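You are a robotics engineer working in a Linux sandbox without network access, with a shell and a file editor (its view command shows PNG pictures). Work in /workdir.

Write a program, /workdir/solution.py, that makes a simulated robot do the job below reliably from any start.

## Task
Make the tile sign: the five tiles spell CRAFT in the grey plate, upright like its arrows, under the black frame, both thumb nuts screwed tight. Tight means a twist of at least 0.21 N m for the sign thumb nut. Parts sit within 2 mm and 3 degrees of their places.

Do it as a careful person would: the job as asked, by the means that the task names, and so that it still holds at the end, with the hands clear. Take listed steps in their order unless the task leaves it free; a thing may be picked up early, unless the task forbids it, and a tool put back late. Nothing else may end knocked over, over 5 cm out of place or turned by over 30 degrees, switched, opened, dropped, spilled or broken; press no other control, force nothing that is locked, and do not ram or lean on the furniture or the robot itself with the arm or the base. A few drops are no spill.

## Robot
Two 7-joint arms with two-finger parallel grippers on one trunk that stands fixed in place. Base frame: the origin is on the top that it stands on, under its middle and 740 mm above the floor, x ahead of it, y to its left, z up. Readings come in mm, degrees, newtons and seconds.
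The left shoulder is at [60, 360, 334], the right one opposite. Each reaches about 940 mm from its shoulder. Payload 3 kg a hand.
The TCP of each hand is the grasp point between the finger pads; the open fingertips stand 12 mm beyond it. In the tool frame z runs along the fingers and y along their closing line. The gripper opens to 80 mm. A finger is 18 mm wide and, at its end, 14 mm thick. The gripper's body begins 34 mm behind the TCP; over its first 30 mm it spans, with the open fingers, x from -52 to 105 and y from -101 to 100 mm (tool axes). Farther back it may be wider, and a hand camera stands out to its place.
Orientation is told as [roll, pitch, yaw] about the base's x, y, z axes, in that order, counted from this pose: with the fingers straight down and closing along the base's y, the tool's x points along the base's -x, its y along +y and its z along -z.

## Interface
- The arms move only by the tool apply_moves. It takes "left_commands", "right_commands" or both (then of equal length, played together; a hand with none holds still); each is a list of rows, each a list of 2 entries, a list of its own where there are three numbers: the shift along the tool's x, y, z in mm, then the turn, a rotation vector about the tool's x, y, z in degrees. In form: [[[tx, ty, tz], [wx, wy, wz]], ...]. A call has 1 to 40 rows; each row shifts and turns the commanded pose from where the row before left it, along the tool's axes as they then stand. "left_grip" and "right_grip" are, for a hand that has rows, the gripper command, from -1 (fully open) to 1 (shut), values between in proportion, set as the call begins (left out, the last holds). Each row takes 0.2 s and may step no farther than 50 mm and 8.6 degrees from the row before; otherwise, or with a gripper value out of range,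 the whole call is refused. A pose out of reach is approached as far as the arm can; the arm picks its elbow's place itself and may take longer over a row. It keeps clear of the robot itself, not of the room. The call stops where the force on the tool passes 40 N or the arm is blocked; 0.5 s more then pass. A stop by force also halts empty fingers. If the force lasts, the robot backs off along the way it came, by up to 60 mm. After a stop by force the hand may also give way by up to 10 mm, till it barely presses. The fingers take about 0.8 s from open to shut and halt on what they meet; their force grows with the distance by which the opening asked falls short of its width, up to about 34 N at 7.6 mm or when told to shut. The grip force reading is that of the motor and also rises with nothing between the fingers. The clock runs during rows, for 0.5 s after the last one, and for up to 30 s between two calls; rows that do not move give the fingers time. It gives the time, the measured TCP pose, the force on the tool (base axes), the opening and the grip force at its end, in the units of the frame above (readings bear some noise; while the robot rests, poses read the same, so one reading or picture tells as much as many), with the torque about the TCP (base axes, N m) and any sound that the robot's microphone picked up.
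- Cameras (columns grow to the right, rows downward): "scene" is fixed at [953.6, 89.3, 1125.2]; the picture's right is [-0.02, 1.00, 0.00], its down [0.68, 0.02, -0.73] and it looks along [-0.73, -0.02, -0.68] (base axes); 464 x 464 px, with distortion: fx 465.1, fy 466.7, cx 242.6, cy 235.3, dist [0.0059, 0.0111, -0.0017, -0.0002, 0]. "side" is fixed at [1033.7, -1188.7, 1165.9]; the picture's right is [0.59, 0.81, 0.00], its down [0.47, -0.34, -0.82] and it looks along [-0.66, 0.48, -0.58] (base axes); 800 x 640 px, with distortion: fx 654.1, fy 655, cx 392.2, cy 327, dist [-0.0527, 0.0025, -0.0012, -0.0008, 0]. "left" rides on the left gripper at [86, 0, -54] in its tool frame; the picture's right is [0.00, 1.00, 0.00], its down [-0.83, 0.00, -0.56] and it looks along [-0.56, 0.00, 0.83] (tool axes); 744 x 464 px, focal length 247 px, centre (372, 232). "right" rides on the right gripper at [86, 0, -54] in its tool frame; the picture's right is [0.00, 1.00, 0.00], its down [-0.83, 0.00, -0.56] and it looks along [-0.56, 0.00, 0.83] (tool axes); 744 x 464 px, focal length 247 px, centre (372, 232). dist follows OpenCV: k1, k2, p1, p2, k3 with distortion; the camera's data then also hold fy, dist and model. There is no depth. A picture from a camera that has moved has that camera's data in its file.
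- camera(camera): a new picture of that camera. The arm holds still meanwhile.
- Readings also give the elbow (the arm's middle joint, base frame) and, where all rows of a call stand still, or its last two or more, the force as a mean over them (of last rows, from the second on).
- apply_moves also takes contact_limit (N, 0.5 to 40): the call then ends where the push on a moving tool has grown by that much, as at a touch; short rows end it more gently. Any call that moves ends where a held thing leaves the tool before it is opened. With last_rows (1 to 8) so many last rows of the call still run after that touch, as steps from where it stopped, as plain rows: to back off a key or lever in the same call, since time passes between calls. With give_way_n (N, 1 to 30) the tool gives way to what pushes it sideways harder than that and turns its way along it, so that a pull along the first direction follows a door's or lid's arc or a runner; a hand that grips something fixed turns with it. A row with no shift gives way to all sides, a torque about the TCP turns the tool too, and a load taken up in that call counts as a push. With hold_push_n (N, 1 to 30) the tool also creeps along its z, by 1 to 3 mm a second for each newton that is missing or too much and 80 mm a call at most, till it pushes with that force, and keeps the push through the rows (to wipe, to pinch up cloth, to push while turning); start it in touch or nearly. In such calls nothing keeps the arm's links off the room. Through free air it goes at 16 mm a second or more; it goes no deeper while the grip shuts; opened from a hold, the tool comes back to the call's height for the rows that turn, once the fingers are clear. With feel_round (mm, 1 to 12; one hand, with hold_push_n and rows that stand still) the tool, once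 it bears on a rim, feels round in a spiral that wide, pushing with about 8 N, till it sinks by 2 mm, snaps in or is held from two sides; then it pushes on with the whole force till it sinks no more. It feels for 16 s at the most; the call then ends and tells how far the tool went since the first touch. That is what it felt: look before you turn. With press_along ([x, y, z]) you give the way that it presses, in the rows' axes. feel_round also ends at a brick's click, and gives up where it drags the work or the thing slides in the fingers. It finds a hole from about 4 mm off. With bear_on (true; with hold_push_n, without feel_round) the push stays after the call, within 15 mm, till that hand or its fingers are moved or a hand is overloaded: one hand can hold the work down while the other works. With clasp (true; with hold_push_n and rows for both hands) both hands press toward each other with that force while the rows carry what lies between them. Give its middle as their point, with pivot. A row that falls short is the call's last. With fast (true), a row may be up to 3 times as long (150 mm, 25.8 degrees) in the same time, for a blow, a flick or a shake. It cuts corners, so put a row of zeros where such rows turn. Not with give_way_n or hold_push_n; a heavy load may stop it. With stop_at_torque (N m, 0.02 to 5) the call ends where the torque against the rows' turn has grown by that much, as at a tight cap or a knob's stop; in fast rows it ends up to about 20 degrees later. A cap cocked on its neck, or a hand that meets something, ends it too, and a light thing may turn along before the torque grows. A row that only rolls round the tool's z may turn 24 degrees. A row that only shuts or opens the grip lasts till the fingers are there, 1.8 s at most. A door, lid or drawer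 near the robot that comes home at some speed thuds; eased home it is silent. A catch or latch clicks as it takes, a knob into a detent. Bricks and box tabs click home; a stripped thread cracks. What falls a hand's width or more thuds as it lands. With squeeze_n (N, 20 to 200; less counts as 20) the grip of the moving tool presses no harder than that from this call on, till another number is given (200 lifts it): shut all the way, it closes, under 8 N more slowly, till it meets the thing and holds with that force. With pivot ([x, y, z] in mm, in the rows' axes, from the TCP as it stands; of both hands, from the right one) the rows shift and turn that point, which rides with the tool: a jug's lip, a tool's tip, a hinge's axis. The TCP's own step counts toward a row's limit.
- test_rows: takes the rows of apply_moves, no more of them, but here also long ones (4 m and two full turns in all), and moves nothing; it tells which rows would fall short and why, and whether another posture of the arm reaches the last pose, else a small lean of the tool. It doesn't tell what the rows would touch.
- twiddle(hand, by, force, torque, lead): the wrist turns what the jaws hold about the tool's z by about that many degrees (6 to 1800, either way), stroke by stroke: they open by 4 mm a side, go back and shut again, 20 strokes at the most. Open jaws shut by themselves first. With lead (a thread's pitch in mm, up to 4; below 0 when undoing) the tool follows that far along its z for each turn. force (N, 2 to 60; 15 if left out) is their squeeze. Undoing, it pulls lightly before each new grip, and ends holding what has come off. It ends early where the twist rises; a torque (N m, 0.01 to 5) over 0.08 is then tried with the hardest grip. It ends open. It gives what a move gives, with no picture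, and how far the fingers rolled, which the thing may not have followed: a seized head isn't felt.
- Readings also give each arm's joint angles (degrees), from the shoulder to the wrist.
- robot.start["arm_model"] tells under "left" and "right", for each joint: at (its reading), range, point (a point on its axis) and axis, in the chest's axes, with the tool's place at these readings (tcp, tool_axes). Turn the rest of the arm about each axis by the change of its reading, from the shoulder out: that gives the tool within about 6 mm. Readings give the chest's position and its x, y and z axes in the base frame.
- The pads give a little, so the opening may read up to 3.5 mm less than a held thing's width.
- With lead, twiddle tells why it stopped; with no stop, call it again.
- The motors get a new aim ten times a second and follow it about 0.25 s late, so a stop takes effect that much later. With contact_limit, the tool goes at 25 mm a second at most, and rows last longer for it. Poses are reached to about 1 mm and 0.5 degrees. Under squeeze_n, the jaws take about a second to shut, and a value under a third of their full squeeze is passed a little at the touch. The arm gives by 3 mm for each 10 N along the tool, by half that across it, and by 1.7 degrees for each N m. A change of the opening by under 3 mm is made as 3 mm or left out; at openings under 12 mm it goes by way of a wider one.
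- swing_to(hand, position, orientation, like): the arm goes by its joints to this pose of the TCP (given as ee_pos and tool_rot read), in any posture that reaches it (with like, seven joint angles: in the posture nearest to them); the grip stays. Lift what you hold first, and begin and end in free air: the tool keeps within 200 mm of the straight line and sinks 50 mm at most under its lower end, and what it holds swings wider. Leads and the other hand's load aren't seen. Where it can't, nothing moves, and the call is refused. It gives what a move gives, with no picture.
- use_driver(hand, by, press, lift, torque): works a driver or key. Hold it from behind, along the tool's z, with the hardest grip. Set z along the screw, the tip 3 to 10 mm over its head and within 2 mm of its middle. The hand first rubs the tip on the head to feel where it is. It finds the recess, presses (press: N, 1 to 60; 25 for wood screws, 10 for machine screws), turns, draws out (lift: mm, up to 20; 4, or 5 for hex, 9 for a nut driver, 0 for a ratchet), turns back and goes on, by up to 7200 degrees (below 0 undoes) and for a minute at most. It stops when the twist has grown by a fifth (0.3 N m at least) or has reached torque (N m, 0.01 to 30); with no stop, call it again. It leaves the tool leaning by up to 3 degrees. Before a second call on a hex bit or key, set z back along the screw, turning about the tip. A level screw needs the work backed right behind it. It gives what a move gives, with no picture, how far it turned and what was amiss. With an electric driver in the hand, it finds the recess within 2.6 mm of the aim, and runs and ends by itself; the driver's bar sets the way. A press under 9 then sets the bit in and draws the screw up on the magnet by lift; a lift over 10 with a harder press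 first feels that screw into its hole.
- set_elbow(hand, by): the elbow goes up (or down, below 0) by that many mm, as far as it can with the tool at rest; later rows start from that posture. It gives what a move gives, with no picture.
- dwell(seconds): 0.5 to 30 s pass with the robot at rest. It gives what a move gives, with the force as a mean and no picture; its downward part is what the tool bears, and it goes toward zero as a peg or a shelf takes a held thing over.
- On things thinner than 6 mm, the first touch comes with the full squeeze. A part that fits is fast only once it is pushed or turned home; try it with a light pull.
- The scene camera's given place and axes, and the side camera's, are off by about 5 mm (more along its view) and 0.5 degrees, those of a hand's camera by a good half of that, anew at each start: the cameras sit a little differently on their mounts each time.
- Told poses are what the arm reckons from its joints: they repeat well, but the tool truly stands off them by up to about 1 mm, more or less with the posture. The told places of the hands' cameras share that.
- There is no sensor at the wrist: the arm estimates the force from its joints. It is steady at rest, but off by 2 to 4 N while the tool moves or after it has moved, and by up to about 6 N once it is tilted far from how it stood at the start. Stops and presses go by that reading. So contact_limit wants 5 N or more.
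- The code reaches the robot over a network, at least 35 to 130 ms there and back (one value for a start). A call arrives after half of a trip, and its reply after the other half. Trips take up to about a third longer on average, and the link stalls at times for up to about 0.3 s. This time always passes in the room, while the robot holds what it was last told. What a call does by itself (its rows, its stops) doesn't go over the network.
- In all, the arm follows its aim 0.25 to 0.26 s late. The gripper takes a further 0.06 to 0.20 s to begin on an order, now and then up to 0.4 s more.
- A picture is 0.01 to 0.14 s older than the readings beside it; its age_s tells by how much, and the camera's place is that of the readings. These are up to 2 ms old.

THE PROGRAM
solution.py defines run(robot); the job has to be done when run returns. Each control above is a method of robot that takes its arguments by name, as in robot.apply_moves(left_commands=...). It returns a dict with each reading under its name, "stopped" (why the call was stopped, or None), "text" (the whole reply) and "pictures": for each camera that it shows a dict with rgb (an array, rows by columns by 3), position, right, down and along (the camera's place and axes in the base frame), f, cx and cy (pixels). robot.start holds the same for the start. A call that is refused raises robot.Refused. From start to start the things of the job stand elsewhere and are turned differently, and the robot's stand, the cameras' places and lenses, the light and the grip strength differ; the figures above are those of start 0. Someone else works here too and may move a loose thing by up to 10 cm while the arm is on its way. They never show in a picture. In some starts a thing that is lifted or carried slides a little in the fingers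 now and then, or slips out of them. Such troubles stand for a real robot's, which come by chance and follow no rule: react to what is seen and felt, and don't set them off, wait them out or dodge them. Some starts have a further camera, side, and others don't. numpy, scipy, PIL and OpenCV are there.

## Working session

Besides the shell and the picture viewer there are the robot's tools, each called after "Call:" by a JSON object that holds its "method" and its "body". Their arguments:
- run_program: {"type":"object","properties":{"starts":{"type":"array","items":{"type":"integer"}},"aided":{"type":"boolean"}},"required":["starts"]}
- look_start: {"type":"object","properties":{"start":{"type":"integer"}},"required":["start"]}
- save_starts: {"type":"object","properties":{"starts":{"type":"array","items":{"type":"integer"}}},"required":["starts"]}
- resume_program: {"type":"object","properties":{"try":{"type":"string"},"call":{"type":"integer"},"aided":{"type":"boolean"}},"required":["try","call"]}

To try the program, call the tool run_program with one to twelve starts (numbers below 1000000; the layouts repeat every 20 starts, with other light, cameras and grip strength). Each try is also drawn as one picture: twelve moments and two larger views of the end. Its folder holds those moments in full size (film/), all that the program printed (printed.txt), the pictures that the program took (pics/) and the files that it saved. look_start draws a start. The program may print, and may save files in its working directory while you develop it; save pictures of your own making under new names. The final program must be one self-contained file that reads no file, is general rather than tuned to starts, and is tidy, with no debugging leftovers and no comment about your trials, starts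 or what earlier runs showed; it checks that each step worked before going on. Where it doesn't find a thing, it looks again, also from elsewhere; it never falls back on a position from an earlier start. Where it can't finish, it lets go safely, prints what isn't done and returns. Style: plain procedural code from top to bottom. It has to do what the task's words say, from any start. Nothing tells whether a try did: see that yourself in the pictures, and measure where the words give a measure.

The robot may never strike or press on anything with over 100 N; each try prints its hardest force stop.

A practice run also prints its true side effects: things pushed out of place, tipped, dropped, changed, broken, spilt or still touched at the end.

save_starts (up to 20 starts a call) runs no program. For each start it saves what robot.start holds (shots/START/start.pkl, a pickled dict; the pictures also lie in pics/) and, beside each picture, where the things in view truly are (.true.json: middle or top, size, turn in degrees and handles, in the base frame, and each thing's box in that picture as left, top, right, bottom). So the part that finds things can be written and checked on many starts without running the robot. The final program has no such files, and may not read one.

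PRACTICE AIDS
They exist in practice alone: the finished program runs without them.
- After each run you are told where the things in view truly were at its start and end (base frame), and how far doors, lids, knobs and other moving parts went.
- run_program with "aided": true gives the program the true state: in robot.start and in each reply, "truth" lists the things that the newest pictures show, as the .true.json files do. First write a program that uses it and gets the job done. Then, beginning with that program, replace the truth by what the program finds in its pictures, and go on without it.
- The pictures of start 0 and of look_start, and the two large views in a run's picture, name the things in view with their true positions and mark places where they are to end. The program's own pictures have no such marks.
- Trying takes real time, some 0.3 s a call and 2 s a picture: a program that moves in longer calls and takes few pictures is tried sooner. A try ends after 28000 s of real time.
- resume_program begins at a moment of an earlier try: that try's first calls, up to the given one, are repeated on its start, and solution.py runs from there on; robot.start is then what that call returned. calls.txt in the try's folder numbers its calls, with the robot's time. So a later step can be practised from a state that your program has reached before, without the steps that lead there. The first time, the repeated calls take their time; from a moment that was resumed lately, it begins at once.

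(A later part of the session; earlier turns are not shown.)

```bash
        park(job, other(hand))
        if some_posture_reaches(job, hand, pose @ grasp):
            return hand, grasp, direct
    return None


def tilt_between(grasp):
    """How far a grasp leans from square to the thing's top."""
    return 180 - tilt_of(grasp)


def near_view(tool):
    """From where the hand takes a close look at what it is to grasp."""
    return shifted(tool, -tool[:3, 2] * max(CARRY_HEIGHT - tool[2, 3], 30) / -tool[2, 2])


def look_closely(job, hand, name):
    """Finds a thing again from where the hand is, or from higher up."""
    old = job["where"][name]
    view = look(job, hand)
    pose = spot(job, name, view, old[:3, 3], 25)
    if pose is None:
        pose = spot(job, name, view, old[:3, 3], 130)
    if pose is None and travel(job, hand, at_height(clear_above(hand, job["aim"][hand]), 200)):
        pose = spot(job, name, look(job, hand), old[:3, 3], 150)
    if pose is None:
        del job["where"][name]
    else:
        job["where"][name] = pose
    return pose


def matching(name, pose, old):
    """The same pose of a symmetric thing, turned to be like the old one."""
    spins = np.arange(0, 360, 2) if name in NUTS else (0, 180) if name == "frame" else (0,)
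    return min((pose @ pose_of(axes=turn("z", spin)) for spin in spins), key=lambda new: angle_between(new, old))


def holding(job, hand):
    name = job["held"][hand]
    return name is not None and abs(opening(job, hand) - width_of(name)) < 4.5


def let_go(job, hand):
    """Opens the fingers a little and draws the hand back."""
    set_fingers(job, hand, opening(job, hand) + 12)
    job["held"][hand] = None
    follow(job, hand, [near_view(job["aim"][hand])], 20.0)


def pick_up(job, name):
    """One attempt to grasp a thing. Returns the hand and whether it can go straight to its place, or None."""
    choice = choose_grasp(job, name)
    if choice is None:
        del job["where"][name]
        return None
    hand, grasp, direct = choice
    old = job["where"][name]
    job["failed"].append((hand, old @ grasp))
    set_fingers(job, hand, width_of(name) + 13)
    if name == "frame":
        across = min((pointing_down((*old[:2, 3], SWING_HEIGHT), yaw_of(old) + spin) for spin in (90, -90)),
                     key=lambda tool: effort(hand, tool))
        arrived = travel(job, hand, across)
    else:
        arrived = travel(job, hand, near_view(old @ grasp))
    pose = look_closely(job, hand, name) if arrived else None
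    if pose is None:
        return None
    pose = matching(name, pose, old)
    tool = pose @ grasp
    if apart(pose, old) > 14 or angle_between(pose, old) > 9:
        job["failed"].pop()
        return None
    if name == "frame" and not travel(job, hand, near_view(tool)) or not within_reach(job, hand, [near_view(tool), tool]):
        return None
    stopped = follow(job, hand, [near_view(tool), tool @ pose_of((0, 0, -14))], 15.0)
    stopped = stopped or follow(job, hand, [tool], 4.0, contact_limit=7)
    if stopped and np.linalg.norm(tool_pose(job, hand)[:3, 3] - tool[:3, 3]) > 2.5:
        follow(job, hand, [near_view(tool)], 20.0)
        return None
    set_fingers(job, hand, 0)
    job["held"][hand] = name
    if not holding(job, hand):
        let_go(job, hand)
        return None
    job["grasp"][hand] = np.linalg.inv(pose) @ tool_pose(job, hand)
    job["failed"].pop()
    return hand, direct


def held_pose(job, hand):
    return tool_pose(job, hand) @ np.linalg.inv(job["grasp"][hand])


def see_in_hand(job, hand, view):
    """Measures how a tile or nut lies in the fingers."""
    name, expected = job["held"][hand], held_pose(job, hand)
    edges = edges_of(job, name)
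    slack = (4, 4, 3, 5, 5, 0.01 if name in NUTS else 2)
    pose, _, share, count = fit(edges, expected, [view], slack, (6, 4, 2, 1.5, 1.5))
    if share < 0.8 or count < 12:
        tool = view["tool"][:3, :3]
        turns = [tool @ turn("y", pitch) @ tool.T @ expected[:3, :3] for pitch in range(-45, 46, 9)]
        fits = [fit(edges, guess, [view], slack, (6, 4, 2, 1.5, 1.5))
                for guess in sightings(view, edges, turns, expected[:3, 3], 30, 1.0, 4)]
        pose, _, share, count = max(fits + [(pose, None, share, count)], key=lambda result: result[2])
    if share < 0.7 or count < 12:
        return False
    job["grasp"][hand] = np.linalg.inv(pose) @ view["tool"]
    return True


# ---------------------------------------------------------------- putting down

def free_spot(job, hand, room):
    """A place on the bare table that both arms reach and that has this much room round it."""
    steps = np.arange(-TABLE_RADIUS, TABLE_RADIUS + 1, TABLE_CELL)
    points = TABLE_MIDDLE + np.stack(np.broadcast_arrays(steps[None], steps[:, None], 0.0), -1)
    bare = (job["bare"] > 0).astype(np.uint8)
    for name, pose in job["where"].items():
        if name not in job["held"].values():
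            cells = (carry(pose, solid(name))[:, :2] - points[0, 0, :2]) / TABLE_CELL
            cv2.fillConvexPoly(bare, cv2.convexHull(np.round(cells).astype(np.int32)), 0)
    clearance = cv2.distanceTransform(cv2.medianBlur(bare, 3), cv2.DIST_L2, 5) * TABLE_CELL
    reach = [np.linalg.norm(points[..., :2] - SHOULDER[side][:2], axis=2) for side in HANDS]
    cost = (20 * np.maximum(room - clearance, 0) + 0.3 * np.linalg.norm(points - job["aim"][hand][:3, 3], axis=2)
            + sum(10 * np.maximum(350 - far, 0) + 2 * np.maximum(far - 700, 0) for far in reach))
    return points.reshape(-1, 3)[np.argmin(cost)]


def set_down(job, hand):
    """Lays what the hand holds on a free part of the table, to take a better hold of it there."""
    name, grasp = job["held"][hand], job["grasp"][hand]
    height = NUT_HEIGHT if name in NUTS else FRAME_THICK if name == "frame" else TILE_THICK
    position = free_spot(job, hand, 70) + (0, 0, height)
    lean = np.clip(np.degrees(np.arctan2(grasp[2, 0], -grasp[2, 2])), -8, 25)
    tools = []
    for spin in range(0, 360, 30):
        axes = turn("z", heading(job["aim"][hand]) + spin) @ DOWN @ turn("y", -lean)
        tools.append(pose_of(position - axes @ np.linalg.inv(grasp)[:3, 3], axes))
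    tool = min(tools, key=lambda tool: effort(hand, tool) + angle_between(tool, job["aim"][hand]) / 100)
    if travel(job, hand, at_height(tool, CARRY_HEIGHT)) and holding(job, hand):
        follow(job, hand, [shifted(tool, (0, 0, 16))], 15.0)
    if holding(job, hand):
        follow(job, hand, [at_height(job["aim"][hand], tool[2, 3] - 3)], 3.0, contact_limit=5)
    job["where"][name] = held_pose(job, hand)
    let_go(job, hand)


def see_plate(job, view, radius=130):
    """Updates the plate's pose from a view. Tells whether it was seen."""
    pose, share = refine(job, "plate", job["where"]["plate"], [view])
    if share < 0.8:
        pose = spot(job, "plate", view, job["where"]["plate"][:3, 3], radius)
    if pose is not None:
        job["where"]["plate"] = levelled(pose)
    return pose is not None


def seated(job, name, pose):
    place = place_of(job, name, pose)
    return apart(pose, place) < 1.8 and angle_between(pose, place) < 2.8 and abs(pose[2, 3] - place[2, 3]) < 2.2


def lay_tile(job, hand):
    """Carries the held tile over its pocket, lines it up by eye and sets it in. Tells whether it came so far."""
    letter = job["held"][hand]
    for _ in range(4):
        tool = place_of(job, letter) @ job["grasp"][hand]
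        if not travel(job, hand, at_height(tool, CARRY_HEIGHT + 10)) or not holding(job, hand):
            return False
        view = look(job, hand)
        if not see_in_hand(job, hand, view):
            return False
        view = hiding(view, carry(held_pose(job, hand), solid(letter)))
        if not see_plate(job, view):
            if not travel(job, hand, at_height(clear_above(hand, tool), 220)):
                return False
            if not see_plate(job, hiding(look(job, hand), carry(held_pose(job, hand), solid(letter)))):
                return False
            continue
        grasp = job["grasp"][hand]
        if tilt_between(grasp) > 9 or abs(grasp[0, 3]) > 5 or not 0 < grasp[2, 3] < 9:
            return False
        goal = place_of(job, letter) @ grasp
        if apart(goal, tool) > 10:
            continue
        job["lag"][hand] = (np.zeros(3), 0.0)
        follow(job, hand, [shifted(goal, (0, 0, 36)), shifted(goal, (0, 0, 20))], 15.0)
        lower_onto(job, hand, goal, [13], 8)
        view = look(job, hand)
        if not holding(job, hand) or not see_in_hand(job, hand, view):
            return False
        before = job["where"]["plate"]
        view = hiding(view, carry(held_pose(job, hand), solid(letter)))
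        plate, _, share, _ = fit(edges_of(job, "plate"), before, [view], (0.4, 0.4, 0.5, 0, 0, 0.15), (3, 2, 1.5))
        goal, planned = plate @ pocket(letter) @ job["grasp"][hand], goal
        if share < 0.6 or apart(goal, planned) > 2.5 or angle_between(goal, planned) > 3:
            continue
        short, _ = lower_onto(job, hand, goal, [7, -1], 10)
        if short > 4.5 and holding(job, hand):
            continue
        job["where"][letter] = held_pose(job, hand)
        let_go(job, hand)
        return True
    return False


def check_tile(job, hand, letter):
    view = look(job, hand)
    pose = spot(job, letter, view, job["where"][letter][:3, 3], 20)
    if pose is None:
        return False
    job["where"][letter] = pose
    return see_plate(job, hiding(view, carry(pose, solid(letter)))) and seated(job, letter, pose)


def see_frame_in_hand(job, hand, views):
    """Measures how the frame lies in the fingers, from its own hand's view and the other hand's."""
    expected = held_pose(job, hand)
    pose, _, share, _ = fit(frame_edges(), expected, views, (4, 4, 2, 2, 2, 1), (6, 4, 2, 1.5, 1.5))
    return pose, share


def bring(job, name, fit_in, check):
    """Brings a thing to its place, finding it anew whenever it has been moved or has slipped."""
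    for _ in range(14):
        if name not in job["where"] and not survey(job, [name]):
            return False
        picked = pick_up(job, name)
        if picked is None:
            continue
        hand, direct = picked
        if direct and fit_in(job, hand):
            if check(job, hand, name):
                return True
        elif holding(job, hand):
            set_down(job, hand)
        else:
            job["where"][name] = at_height(levelled(held_pose(job, hand)), 20)
            let_go(job, hand)
            look_closely(job, hand, name)
    return False


def begin(robot):
    job = {"robot": robot, "now": robot.start, "where": {}, "done": "", "screwed": {}, "failed": [], "parked": set(),
           "held": dict.fromkeys(HANDS), "grasp": {}, "lag": {}, "mount": {hand: np.zeros(6) for hand in HANDS},
           "bare": np.zeros((int(2 * TABLE_RADIUS / TABLE_CELL) + 1,) * 2, int)}
    job["aim"] = {hand: tool_pose(job, hand) for hand in HANDS}
    return job


def run(robot):
    job = begin(robot)
    survey(job, ["plate", "frame", *WORD, *NUTS])
    for hand in HANDS:
        calibrate(job, hand)
    for letter in WORD:
        if bring(job, letter, lay_tile, check_tile):
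            job["done"] += letter
    print(job["done"])
    return job
EOF
cat > dbg.py <<'EOF'


# ---- debug wrapper
import pickle as _pk, time as _time
np.set_printoptions(suppress=True, linewidth=200, precision=2)
_D = {'depth': 0, 'n': 0, 'calls': 0, 'job': None}
def _f(x):
    if isinstance(x, np.ndarray) and x.shape == (4, 4):
        if x[2, 2] < 0: return 'T[%.1f %.1f %.1f|%.1f t%.1f]' % (*x[:3, 3], heading(x), 180 - tilt_of(x))
        return 'P[%.1f %.1f %.1f|%.1f t%.1f]' % (*x[:3, 3], yaw_of(x), tilt_of(x))
    if isinstance(x, np.ndarray): return str(x) if x.size < 9 else 'arr'
    if isinstance(x, dict): return 'v%d' % x.get('id', -1) if 'image' in x else ''
    if isinstance(x, (list, tuple)): return '(' + ' '.join(_f(y) for y in x) + ')'
    if isinstance(x, float): return '%.2f' % x
    return '' if callable(x) else str(x)[:70]
def _trace(name, enter=False, extra=None):
    fn = globals().get(name)
    if fn is None: return
    def w(*a, **k):
        if enter: print(' ' * _D['depth'] + '>' + name, ' '.join(_f(x) for x in a))
        _D['depth'] += 1
        try: r = fn(*a, **k)
        finally: _D['depth'] -= 1
        print(' ' * _D['depth'] + name, '' if enter else ' '.join(_f(x) for x in a), '=', _f(r), extra(*a) if extra else '')
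        return r
    globals()[name] = w
_act = act
def act(job, control, **k):
    _D['job'] = job; _D['calls'] += 1
    try: r = _act(job, control, **k)
    except job['robot'].Refused as e:
        print(' ' * _D['depth'] + '#%d REFUSED' % _D['calls'], control, e); raise
    if control == 'test_rows':
        if 'fall short' in r['text'] and 'another posture' not in r['text'] or 'fall short' in r['text'] and len(list(k.values())[0]) > 1: print(' ' * _D['depth'] + '#%d test' % _D['calls'], r['text'][:170])
    elif control != 'camera':
        h = k.get('hand') or ('left' if 'left_commands' in k else 'right')
        snd = [l for l in r['text'].split('\n') if 'sound' in l or 'heard' in l or 'micro' in l]
        print(' ' * _D['depth'] + '#%d %.0fs %s %s' % (_D['calls'], r['clock'], h[0], control[:5]), _f(tool_pose(job, h)), 'w%.1f' % opening(job, h), 'q', np.round(r[h + '_joint angles']).astype(int), 'E', np.round(r[h + '_elbow']).astype(int), 'F', r[h + '_ft_force'], ('STOP ' + r['stopped'][:110]) if r['stopped'] else '', *snd)
        if control == 'twiddle': print('   TW', k, r[h + '_moment'], [l for l in r['text'].split('\n') if not l.startswith(('left_', 'right_', 'chest', 'clock'))])
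    return r
_look = look
def look(job, hand):
    v = _look(job, hand); v['id'] = _D['calls']
    tr = job['now'].get('truth')
    _pk.dump(dict({k: x for k, x in v.items() if k not in ('image', 'free')}, hand=hand, opening=opening(job, hand), job={k: x for k, x in job.items() if k not in ('robot', 'now', 'bare')}, n=_D['calls'], jpg=cv2.imencode('.png', np.round(v['image']).astype(np.uint8))[1], truth=tr), open('v%03d.pkl' % _D['calls'], 'wb'))
    return v
for _n in ('bring', 'pick_up', 'survey', 'set_down', 'lay_tile', 'lay_frame', 'screw_on', 'turn_over'): _trace(_n, True)
for _n in ('spot', 'choose_grasp', 'check_tile', 'check_frame', 'check_nut', 'lower_onto', 'see_frame_in_hand', 'see_stud'): _trace(_n)
_trace('calibrate', True, lambda job, hand: (job['mount'][hand], _f(job['where'].get('plate'))))
_trace('see_in_hand', False, lambda job, hand, v: _f(job['grasp'][hand]))
_trace('see_plate', False, lambda job, *a: _f(job['where'].get('plate')))
_fit = fit
def fit(*a, **k):
    import sys
    r = _fit(*a, **k); who = sys._getframe(1).f_code.co_name
    if who not in ('refine', '<listcomp>'): print(' ' * _D['depth'] + 'fit', who, _f(a[2]), _f(r[0]), '%.2f' % r[2], r[3])
    return r
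_run = run
def run(robot):
    t = _time.time()
    try: _run(robot)
    finally:
        job = _D['job']
        if job: _pk.dump({k: x for k, x in job.items() if k not in ('robot', 'now')}, open('job.pkl', 'wb'))
        for i in range(14): print(' ' * 200)
        print('END', job and job['done'], job and job['screwed'], _D['calls'], 'calls', int(_time.time() - t), 's')
EOF
cat > mk.sh <<'EOF'
#!/bin/bash
cd /workdir; cat p0.py p1.py p2.py p3.py p4.py > core.py
if [ "$1" = final ]; then cp core.py solution.py; else cat core.py $1 dbg.py > solution.py; fi
python3 -c "import ast;ast.parse(open('/workdir/solution.py').read())"
EOF
chmod +x mk.sh; ./mk.sh; python3 - <<'EOF'
exec(open('/workdir/core.py').read())
np.set_printoptions(suppress=True,precision=1)
for r in (170,200,240,280,300,320,400,600,750,780):
    print(r,[ (round(effort('right',pointing_down((60+r,-360,29),y)),1)) for y in range(0,360,45)],easiest_posture('right',pointing_down((60+r,-360,29),0))[1])
for pose in (pose_of((300,0,25)),pose_of((300,0,20),turn('y',40))):
  for g,f in grasps('first nut',pose)[:4]:
    t=pose@g; print(f,g[:3,3],t[:3,3],t[:3,0],t[:3,2],tilt_between(g))
EOF
```

```text
170 [np.float64(34.1), np.float64(19.9), np.float64(34.1), np.float64(19.8), np.float64(4.1), np.float64(19.8), np.float64(34.1), np.float64(19.8)] [  20.4   13.8   -2.4  167.   144.     1.  -126. ]
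200 [np.float64(20.8), np.float64(3.9), np.float64(12.5), np.float64(3.8), np.float64(3.8), np.float64(3.8), np.float64(12.5), np.float64(3.8)] [  20.5   14.2    0.1  165.7  127.1   -0.  -106.5]
240 [np.float64(3.7), np.float64(3.8), np.float64(3.7), np.float64(3.7), np.float64(3.7), np.float64(3.7), np.float64(3.7), np.float64(3.7)] [ 16.2  14.4   4.5 165.4 101.6  -1.1 -81. ]
280 [np.float64(3.6), np.float64(3.6), np.float64(3.6), np.float64(3.6), np.float64(3.6), np.float64(3.7), np.float64(3.6), np.float64(3.6)] [  1.1  13.6  12.9 168.9  54.2  -3.7 -40.5]
300 [np.float64(2.8), np.float64(2.8), np.float64(2.8), np.float64(2.8), np.float64(2.9), np.float64(3.1), np.float64(2.9), np.float64(2.8)] [  0.   12.8   0.  170.3   0.   -3.1   0. ]
320 [np.float64(0.9), np.float64(0.9), np.float64(0.9), np.float64(0.9), np.float64(1.0), np.float64(2.8), np.float64(1.0), np.float64(0.9)] [  0.   13.8   0.  167.1   0.   -0.9   0. ]
400 [np.float64(0.6), np.float64(0.6), np.float64(0.6), np.float64(0.6), np.float64(0.7), np.float64(2.4), np.float64(0.7), np.float64(0.6)] [  0.   18.9   0.  153.6   0.    7.4   0. ]
600 [np.float64(0.9), np.float64(0.8), np.float64(0.9), np.float64(0.9), np.float64(1.0), np.float64(2.8), np.float64(1.0), np.float64(0.9)] [  0.   37.4   0.  114.3   0.   28.3   0. ]
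750 [np.float64(1.4), np.float64(1.4), np.float64(1.4), np.float64(1.5), np.float64(1.5), np.float64(4.9), np.float64(1.5), np.float64(1.5)] [ 0.  60.1  0.  70.   0.  49.9  0. ]
780 [np.float64(3.0), np.float64(3.0), np.float64(3.0), np.float64(3.0), np.float64(3.1), np.float64(inf), np.float64(3.1), np.float64(3.0)] [ 0.  68.4  0.  54.3  0.  57.4  0. ]
True [0.  0.  4.5] [300.    0.   29.5] [-1.  0.  0.] [ 0.  0. -1.] 0.0
True [0.  0.  4.5] [300.    0.   29.5] [-0.9 -0.5  0. ] [ 0.  0. -1.] 0.0
True [0.  0.  4.5] [300.    0.   29.5] [-0.5 -0.9  0. ] [ 0.  0. -1.] 0.0
True [0.  0.  4.5] [300.    0.   29.5] [-0. -1.  0.] [ 0.  0. -1.] 0.0
False [ 6.7 -0.   2.9] [307.   -0.   17.9] [ 0.3 -0.  -1. ] [-1.   0.  -0.3] 34.0
False [ 6.  -0.   3.4] [306.8  -0.   18.7] [ 0.3 -0.  -0.9] [-0.9  0.  -0.3] 30.0
False [ 4.5 -0.   4.1] [306.1  -0.   20.3] [-0.5  0.   0.9] [-0.9  0.  -0.5] 21.99999999999997
False [ 2.1 -0.   4.8] [304.7  -0.   22.4] [-0.6  0.   0.8] [-0.8  0.  -0.6] 9.999999999999972
```

```bash
cd /workdir && ls && cat mk.sh && cat p0.py && cat p1.py
```

```text
base.py
cal0.pkl
core.py
dbg.py
ex.py
geo.py
geo2.py
gl.py
glyphs.pkl
kin.py
kin0.py
letters.txt
mk.sh
mk_letters.py
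p0.py
p1.py
p2.py
p3.py
p4.py
pics
runs
sheet.py
shots
solution.py
start0
t1.py
util.py
v
#!/bin/bash
cd /workdir; cat p0.py p1.py p2.py p3.py p4.py > core.py
if [ "$1" = final ]; then cp core.py solution.py; else cat core.py $1 dbg.py > solution.py; fi
python3 -c "import ast;ast.parse(open('/workdir/solution.py').read())"
"""Makes the tile sign: five letter tiles into the plate, the frame over them, two thumb nuts tight.

Things are found by matching their edges in the pictures of the hand cameras. Lengths are in mm, angles in
degrees, and a pose is a 4 x 4 matrix in the base frame. A part's origin is the middle of its top face.
"""
import cv2
import numpy as np
from scipy.spatial.transform import Rotation

# ---------------------------------------------------------------- the parts

WORD = "CRAFT"
PITCH = 58.0
PLATE_TOP = 11.0
TILE_HALF, TILE_THICK = 26.7, 10.0
FRAME_THICK, RAIL_MIDDLE, RAIL_WIDTH = 6.0, 33.2, 18.2
STUD_AT, STUD_TOP = 160.0, 39.0
NUT_RADIUS, NUT_DISC, NUT_HEIGHT = 14.7, 10.0, 15.0
NUTS = ("first nut", "second nut")
HUES = {"C": 0, "R": 52, "A": 125, "F": 203, "T": 273}
ARROW = [(0, 16.7), (-11.8, 1.6), (-4.25, 1.6), (-4.25, -17), (4.25, -17), (4.25, 1.6), (11.8, 1.6)]
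LETTERS = {
    "C": [(-6.4, 16.4), (-9.9, 14.2), (-12.0, 12.4), (-14.8, 6.9), (-15.3, 4.4), (-15.4, -2.4), (-14.7, -6.2),
          (-13.4, -9.6), (-11.9, -11.7), (-9.1, -14.3), (-4.1, -16.3), (0.6, -16.6), (5.2, -16.5),
          (10.9, -15.2), (12.1, -14.0), (12.7, -12.4), (12.7, -9.6), (11.4, -5.6), (10.2, -4.6), (9.0, -4.6),
          (2.7, -6.4), (1.1, -6.4), (-0.1, -5.8), (-1.7, -2.8), (-1.9, 2.5), (-0.9, 5.9), (1.1, 7.5),
          (3.4, 7.5), (9.2, 6.2), (11.1, 6.7), (12.0, 8.6), (12.9, 11.9), (12.5, 15.4), (9.8, 17.3),
          (5.2, 18.1), (-0.8, 18.0)],
    "R": [(-15.0, 15.3), (-15.3, 13.4), (-15.1, -14.3), (-13.9, -15.0), (-12.0, -15.3), (-3.4, -14.5),
          (-2.8, -13.3), (-2.9, -5.6), (-2.5, -5.2), (-2.0, -6.0), (0.4, -13.7), (1.1, -14.8), (6.9, -15.3),
          (10.9, -14.8), (13.4, -13.9), (13.9, -12.8), (13.6, -11.1), (9.3, -3.2), (9.3, -2.8), (11.9, 0.6),
          (12.6, 2.6), (13.0, 5.5), (12.8, 10.3), (10.8, 13.8), (6.5, 16.0), (1.0, 16.5), (-11.9, 16.3)],
    "A": [(5.0, 15.7), (-3.4, 15.8), (-6.9, 15.2), (-8.7, 14.4), (-16.7, -12.1), (-15.9, -13.2), (-14.1, -13.8),
          (-11.1, -14.4), (-4.7, -14.0), (-3.7, -13.1), (-3.4, -10.3), (-2.1, -9.7), (0.4, -9.8), (1.0, -12.9),
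          (2.4, -13.9), (10.5, -14.5), (12.6, -13.8), (13.9, -13.0), (13.3, -10.1), (6.0, 14.4)],
    "F": [(11.1, 17.9), (-9.6, 17.9), (-12.3, 17.4), (-13.4, 15.9), (-13.3, -12.7), (-13.1, -16.3),
          (-10.4, -16.8), (-5.9, -16.7), (0.3, -15.8), (0.3, -5.7), (8.5, -5.8), (9.4, -5.1), (10.3, -2.0),
          (10.3, 2.1), (9.8, 4.0), (8.3, 4.3), (0.8, 3.9), (0.2, 4.3), (0.2, 7.0), (0.8, 7.2), (10.5, 6.7),
          (11.1, 7.5), (11.6, 11.1), (11.5, 16.4)],
    "T": [(-14.1, 17.3), (-14.9, 16.5), (-15.6, 13.8), (-15.8, 8.5), (-15.1, 5.6), (-13.9, 4.9), (-8.6, 5.0),
          (-8.0, 4.5), (-8.0, -15.0), (-7.0, -15.8), (0.7, -15.8), (4.6, -15.1), (5.2, -14.5), (5.1, 4.6),
          (5.7, 5.1), (10.6, 5.1), (11.9, 5.9), (13.0, 11.5), (12.5, 16.7), (11.6, 17.2)],
}


# ---------------------------------------------------------------- poses

def turn(axis, degrees):
    return Rotation.from_euler(axis, degrees, degrees=True).as_matrix()


def pose_of(position=(0, 0, 0), axes=np.eye(3)):
    pose = np.eye(4)
    pose[:3, :3], pose[:3, 3] = axes, position
    return pose


def shifted(pose, by):
    return pose_of(pose[:3, 3] + by, pose[:3, :3])


def at_height(pose, z):
    return shifted(pose, (0, 0, z - pose[2, 3]))


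def carry(pose, points):
    return np.asarray(points, float) @ pose[:3, :3].T + pose[:3, 3]


def yaw_of(pose):
    return np.degrees(np.arctan2(pose[1, 0] - pose[0, 1], pose[0, 0] + pose[1, 1]))


def tilt_of(pose):
    return np.degrees(np.arccos(np.clip(pose[2, 2], -1, 1)))


def levelled(pose):
    return pose_of(pose[:3, 3], turn("z", yaw_of(pose)))


def angle_between(a, b):
    return np.degrees(Rotation.from_matrix(a[:3, :3].T @ b[:3, :3]).magnitude())


def apart(a, b):
    """Distance between two poses as seen from above."""
    return np.linalg.norm(a[:2, 3] - b[:2, 3])


# ---------------------------------------------------------------- edge models

def outline(corners, spacing, z=0.0, wall=0.0, bright=0):
    """Samples of a polygon that has its material on the left. A row holds the point, the tangent, the height
    of the wall under the edge, and whether the material is the brighter side (1), the darker (-1) or either."""
    corners = np.array(corners, float)
    sides = np.roll(corners, -1, 0) - corners
    lengths = np.linalg.norm(sides, axis=1)
    ends = np.cumsum(lengths)
    count = int(round(ends[-1] / spacing))
    along = (np.arange(count) + 0.5) * ends[-1] / count
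    side = np.searchsorted(ends, along)
    tangents = sides[side] / lengths[side, None]
    points = corners[side] + tangents * (along - ends[side] + lengths[side])[:, None]
    ones = np.ones((count, 1))
    return np.hstack([points, z * ones, tangents, 0 * ones, wall * ones, bright * ones])


def rectangle(half_x, half_y):
    return np.array([(-half_x, -half_y), (half_x, -half_y), (half_x, half_y), (-half_x, half_y)])


def circle(radius, x=0.0):
    angles = np.linspace(0, 2 * np.pi, 48, endpoint=False)
    return np.column_stack([x + radius * np.cos(angles), radius * np.sin(angles)])


def block(half_x, half_y, height):
    return np.array([(x, y, z) for x, y in rectangle(half_x, half_y) for z in (0, -height)])


def pocket(letter):
    """Where a tile belongs, in the plate's frame."""
    return pose_of(((WORD.index(letter) - 2) * PITCH, 0, TILE_THICK))


def tile_edges(letter):
    return np.vstack([outline(LETTERS[letter], 2.0, bright=1),
                      outline(rectangle(TILE_HALF, TILE_HALF), 4.45, wall=9.7)])


def plate_edges(filled=""):
    parts = [outline(rectangle(175.7, 42.1), 5.0, z=-0.8)]
    for letter in WORD:
        middle = pocket(letter)[:2, 3]
        if letter in filled:
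            parts.append(outline(LETTERS[letter] + middle, 6.0, z=TILE_THICK, bright=1))
        else:
            parts.append(outline(ARROW + middle, 2.5, bright=-1))
    return np.vstack(parts)


def frame_edges():
    return np.vstack([outline(rectangle(175.8, 42.3), 5.0, wall=5.6),
                      outline(rectangle(140.1, 24.15)[::-1], 5.0, wall=5.6)]
                     + [outline(circle(3.5, x)[::-1], 2.0) for x in (-STUD_AT, STUD_AT)])


def nut_edges():
    return np.vstack([outline(circle(NUT_RADIUS), 2.0, wall=NUT_DISC), outline(circle(3.2)[::-1], 1.2, bright=1)])


# ---------------------------------------------------------------- pictures

def make_view(picture, tool, opening, mount):
    """A picture with its camera, corrected by mount (shift and turn in the camera's axes)."""
    left, _, right = np.linalg.svd(np.array([picture["right"], picture["down"], picture["along"]], float))
    view = {"image": cv2.GaussianBlur(np.asarray(picture["rgb"], np.float32), (0, 0), 0.6),
            "told": (np.array(picture["position"], float), left @ right), "mount": np.array(mount, float),
            "f": picture["f"], "centre": np.array([picture["cx"], picture["cy"]]) - 0.5, "tool": tool}
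    view["free"] = np.zeros(view["image"].shape[:2], np.uint8)
    view["free"][4:-64, 4:-4] = 1
    margin = 1.0 if np.any(mount) else 5.0
    for side in (-1, 1):
        finger = [(x, side * (opening / 2 + y), z) for x in (-10 - margin, 10 + margin)
                  for y, z in ((-1 - margin, 12 + margin), (17 + margin, 12 + margin), (-1 - margin, -34), (34, -34))]
        view = hiding(view, carry(tool, finger))
    return view


def camera_of(view, mount=None):
    mount = view["mount"] if mount is None else mount
    position, axes = view["told"]
    return position + mount[:3] @ axes, Rotation.from_rotvec(mount[3:], degrees=True).as_matrix() @ axes


def project(view, points, mount=None):
    position, axes = camera_of(view, mount)
    local = (points - position) @ axes.T
    return view["centre"] + view["f"] * local[..., :2] / np.maximum(local[..., 2:], 1.0)


def hiding(view, corners):
    """The view without the part of the picture that a convex body covers."""
    free = view["free"].copy()
    hull = cv2.convexHull(np.round(np.clip(project(view, corners), -5000, 5000)).astype(np.int32))
    cv2.fillConvexPoly(free, hull, 0)
    return dict(view, free=free)


def sample(image, pixels, how=cv2.INTER_LINEAR):
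    pixels = np.clip(pixels, -1000, 2000).astype(np.float32)
    return cv2.remap(image, pixels[..., 0], pixels[..., 1], how)


def from_above(view, centre, radius, cell):
    """The level plane through centre as seen from above: its points, their colours and which of them are in view."""
    steps = np.arange(-round(radius / cell), round(radius / cell) + 1) * cell
    points = np.stack(np.broadcast_arrays(centre[0] + steps[None], centre[1] + steps[:, None], centre[2]), -1)
    pixels = project(view, points)
    return points, sample(view["image"], pixels), sample(view["free"], pixels, cv2.INTER_NEAREST)


def peaks(score, spacing, count):
    """Row and column of the highest local maxima."""
    tops = np.argwhere((score >= cv2.dilate(score, np.ones((spacing, spacing), np.uint8))) & (score > 0))
    return [tuple(top) for top in tops[np.argsort(-score[tuple(tops.T)])[:count]]]


def sightings(view, edges, turns, centre, radius, cell, count):
    """Rough poses at which the picture's edges run like the model's, the likeliest first."""
    half = int(np.abs(np.linalg.norm(edges[:, :2], axis=1)).max() / cell) + 4
    points, colours, free = from_above(view, centre, (round(radius / cell) + half) * cell, cell / 2)
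    colours = np.log(colours + 25)
    gx, gy = (cv2.Sobel(colours, cv2.CV_32F, *order, scale=0.25 / cell) for order in ((1, 0), (0, 1)))
    field = np.dstack([(gx * gx - gy * gy).sum(2), 2 * (gx * gy).sum(2)])
    field *= (cv2.erode(free, np.ones((3, 3), np.uint8)) / ((gx * gx + gy * gy).sum(2) + 0.006))[..., None]
    field = np.ascontiguousarray(cv2.GaussianBlur(field, (0, 0), 1.5)[::2, ::2])
    points = points[::2, ::2][half:-half, half:-half]
    eye = camera_of(view)[0] - centre
    scores = []
    for axes in turns:
        ends = np.stack([edges[:, :3], edges[:, :3] + edges[:, 3:6]]) @ axes.T
        ends = eye[:2] + (ends[..., :2] - eye[:2]) * eye[2] / (eye[2] - ends[..., 2:])
        angles = 2 * np.arctan2(*(ends[1] - ends[0]).T[::-1])
        cells = np.clip(np.round(ends[0] / cell).astype(int) + half, 0, 2 * half)
        template = np.zeros((2 * half + 1, 2 * half + 1, 2), np.float32)
        np.add.at(template, (cells[:, 1], cells[:, 0]), -np.column_stack([np.cos(angles), np.sin(angles)]))
        scores.append(cv2.matchTemplate(field, template, cv2.TM_CCORR))
    scores = np.array(scores)
    return [pose_of(points[top], turns[np.argmax(scores[(slice(None),) + top])])
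            for top in peaks(scores.max(0), 7, count)]


def find_edges(view, edges, pose, reach):
    """Looks for each visible edge sample within reach pixels of where the pose puts it."""
    points, tangents = carry(pose, edges[:, :3]), edges[:, 3:6] @ pose[:3, :3].T
    outward = np.cross(tangents, pose[:3, 2])
    pixels = project(view, points)
    run = project(view, points + tangents) - pixels
    run /= np.linalg.norm(run, axis=1, keepdims=True) + 1e-9
    normals = run[:, ::-1] * (-1, 1)
    feet = edges.copy()
    feet[:, 2] -= edges[:, 6]
    foot_pixels = project(view, carry(pose, feet[:, :3]))
    facing = (edges[:, 6] > 0) & (((camera_of(view)[0] - points) * outward).sum(1) > 0)
    tall = facing & (np.abs(((foot_pixels - pixels) * normals).sum(1)) > 3.5)
    plain = ~facing
    rows = np.vstack([edges[plain], feet[tall], edges[tall]])
    pixels = np.vstack([pixels[plain], foot_pixels[tall], pixels[tall]])
    normals = np.vstack([normals[plain], normals[tall], normals[tall]])
    sure = np.arange(len(rows)) < plain.sum() + tall.sum()
    shown = sample(view["free"], pixels[None], cv2.INTER_NEAREST)[0] > 0
    rows, pixels, normals, sure = rows[shown], pixels[shown], normals[shown], sure[shown]
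    if not len(rows):
        return rows, pixels, normals, sure, sure, np.zeros(0)
    steps = np.arange(-reach - 1, reach + 1.1, 0.5)
    profile = sum(sample(view["image"], (pixels + aside * normals[:, ::-1] * (-1, 1))[:, None]
                         + steps[:, None] * normals[:, None], cv2.INTER_CUBIC) for aside in (-1, 0, 1)) / 3
    change = profile[:, :-2] - profile[:, 2:]
    strength = np.where(rows[:, 7:] == 0, np.linalg.norm(change, axis=2) / 1.73, rows[:, 7:] * change.mean(2))
    steps = steps[2:-2]
    crest = (strength[:, 1:-1] >= strength[:, :-2]) & (strength[:, 1:-1] >= strength[:, 2:])
    best = np.argmax(crest * strength[:, 1:-1] / (1 + 0.5 * (steps / reach) ** 2), 1)
    index = np.arange(len(rows))
    before, top, after = (strength[index, best + k] for k in (0, 1, 2))
    offsets = steps[best] + 0.25 * np.clip((before - after) / (before - 2 * top + after - 1e-6), -2, 2)
    found = crest[index, best] & (top > 2.0 + 0.03 * profile.mean((1, 2)))
    return rows, pixels + offsets[:, None] * normals, normals, found, sure, offsets


def fit(edges, pose, views, slack, reaches=(5, 3, 2, 1.5, 1.5), mount_slack=(0,) * 6):
    """Fits a pose, and with mount_slack also the camera's mount, to the edges in the views.
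    slack: how far the pose may be off along and about x, y and z. Returns the pose, the mount, and the share and
    the number of the visible samples that lie on an edge, both for the worse of the model's two directions."""
    spread = np.concatenate([slack, mount_slack, [0.4]])
    loose = np.flatnonzero(spread)
    values = np.zeros(13)

    def moved(x):
        return pose_of(pose[:3, 3] + x[:3], Rotation.from_rotvec(x[3:6], degrees=True).as_matrix() @ pose[:3, :3])

    def seen_with(x):
        return [dict(view, mount=view["mount"] + x[6:12]) for view in views]

    def misses(x):
        now = moved(x)
        return np.concatenate([(((project(view, carry(now, rows[:, :3])) - hits) * normals).sum(1)
                                + x[12] * rows[:, 7])[found]
                               for view, (rows, hits, normals, found, _, _) in zip(seen_with(x), matches)])

    for reach in reaches:
        matches = [find_edges(view, edges, moved(values), reach) for view in seen_with(values)]
        miss = misses(values)
        if len(miss) < 12:
            return pose, views[0]["mount"], 0.0, 0.0
        slopes = np.column_stack([misses(values + 0.01 * np.eye(13)[k]) - miss for k in loose]) / 0.01
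        step = np.zeros(len(loose))
        for scale in (1.0, 0.5, 0.3, 0.25):
            weights = 1 / (1 + ((miss + slopes @ step) / (scale * reach)) ** 2) ** 2 / (0.4 * reach) ** 2
            step = -np.linalg.solve((slopes.T * weights) @ slopes + np.diag(spread[loose] ** -2.0),
                                    slopes.T @ (weights * miss) + values[loose] / spread[loose] ** 2)
        values[loose] += step
    on_edge, lengthwise = [], []
    for view in seen_with(values):
        rows, _, _, found, sure, offsets = find_edges(view, edges, moved(values), 3)
        on_edge.append((found & (np.abs(offsets - values[12] * rows[:, 7]) < 0.8))[sure])
        lengthwise.append((np.abs(rows[:, 3]) > 0.707)[sure])
    on_edge, lengthwise = np.concatenate(on_edge), np.concatenate(lengthwise)
    groups = [on_edge[lengthwise], on_edge[~lengthwise]]
    share = min([group.mean() for group in groups if len(group) > 5], default=0.0)
    return moved(values), views[0]["mount"] + values[6:12], share, min(group.sum() for group in groups)


def brass_spots(view, centre, radius, count):
    """Places whose colour stands out as brass does."""
    points, colours, free = from_above(view, centre, radius + 40, 2.0)
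    red, green, blue = np.moveaxis(np.log(colours + 12), 2, 0)
    brass = np.clip(np.minimum(2 * green - red - blue, 6 * (red - green) + 0.6), 0, 0.9) * free
    around = cv2.morphologyEx(cv2.GaussianBlur(brass, (0, 0), 1.5), cv2.MORPH_TOPHAT, np.ones((21, 21), np.uint8))
    score = cv2.GaussianBlur(around, (0, 0), 4) - cv2.GaussianBlur(around, (0, 0), 12) - 0.03
    return [points[20:-20, 20:-20][top] for top in peaks(score[20:-20, 20:-20], 15, count)]
```

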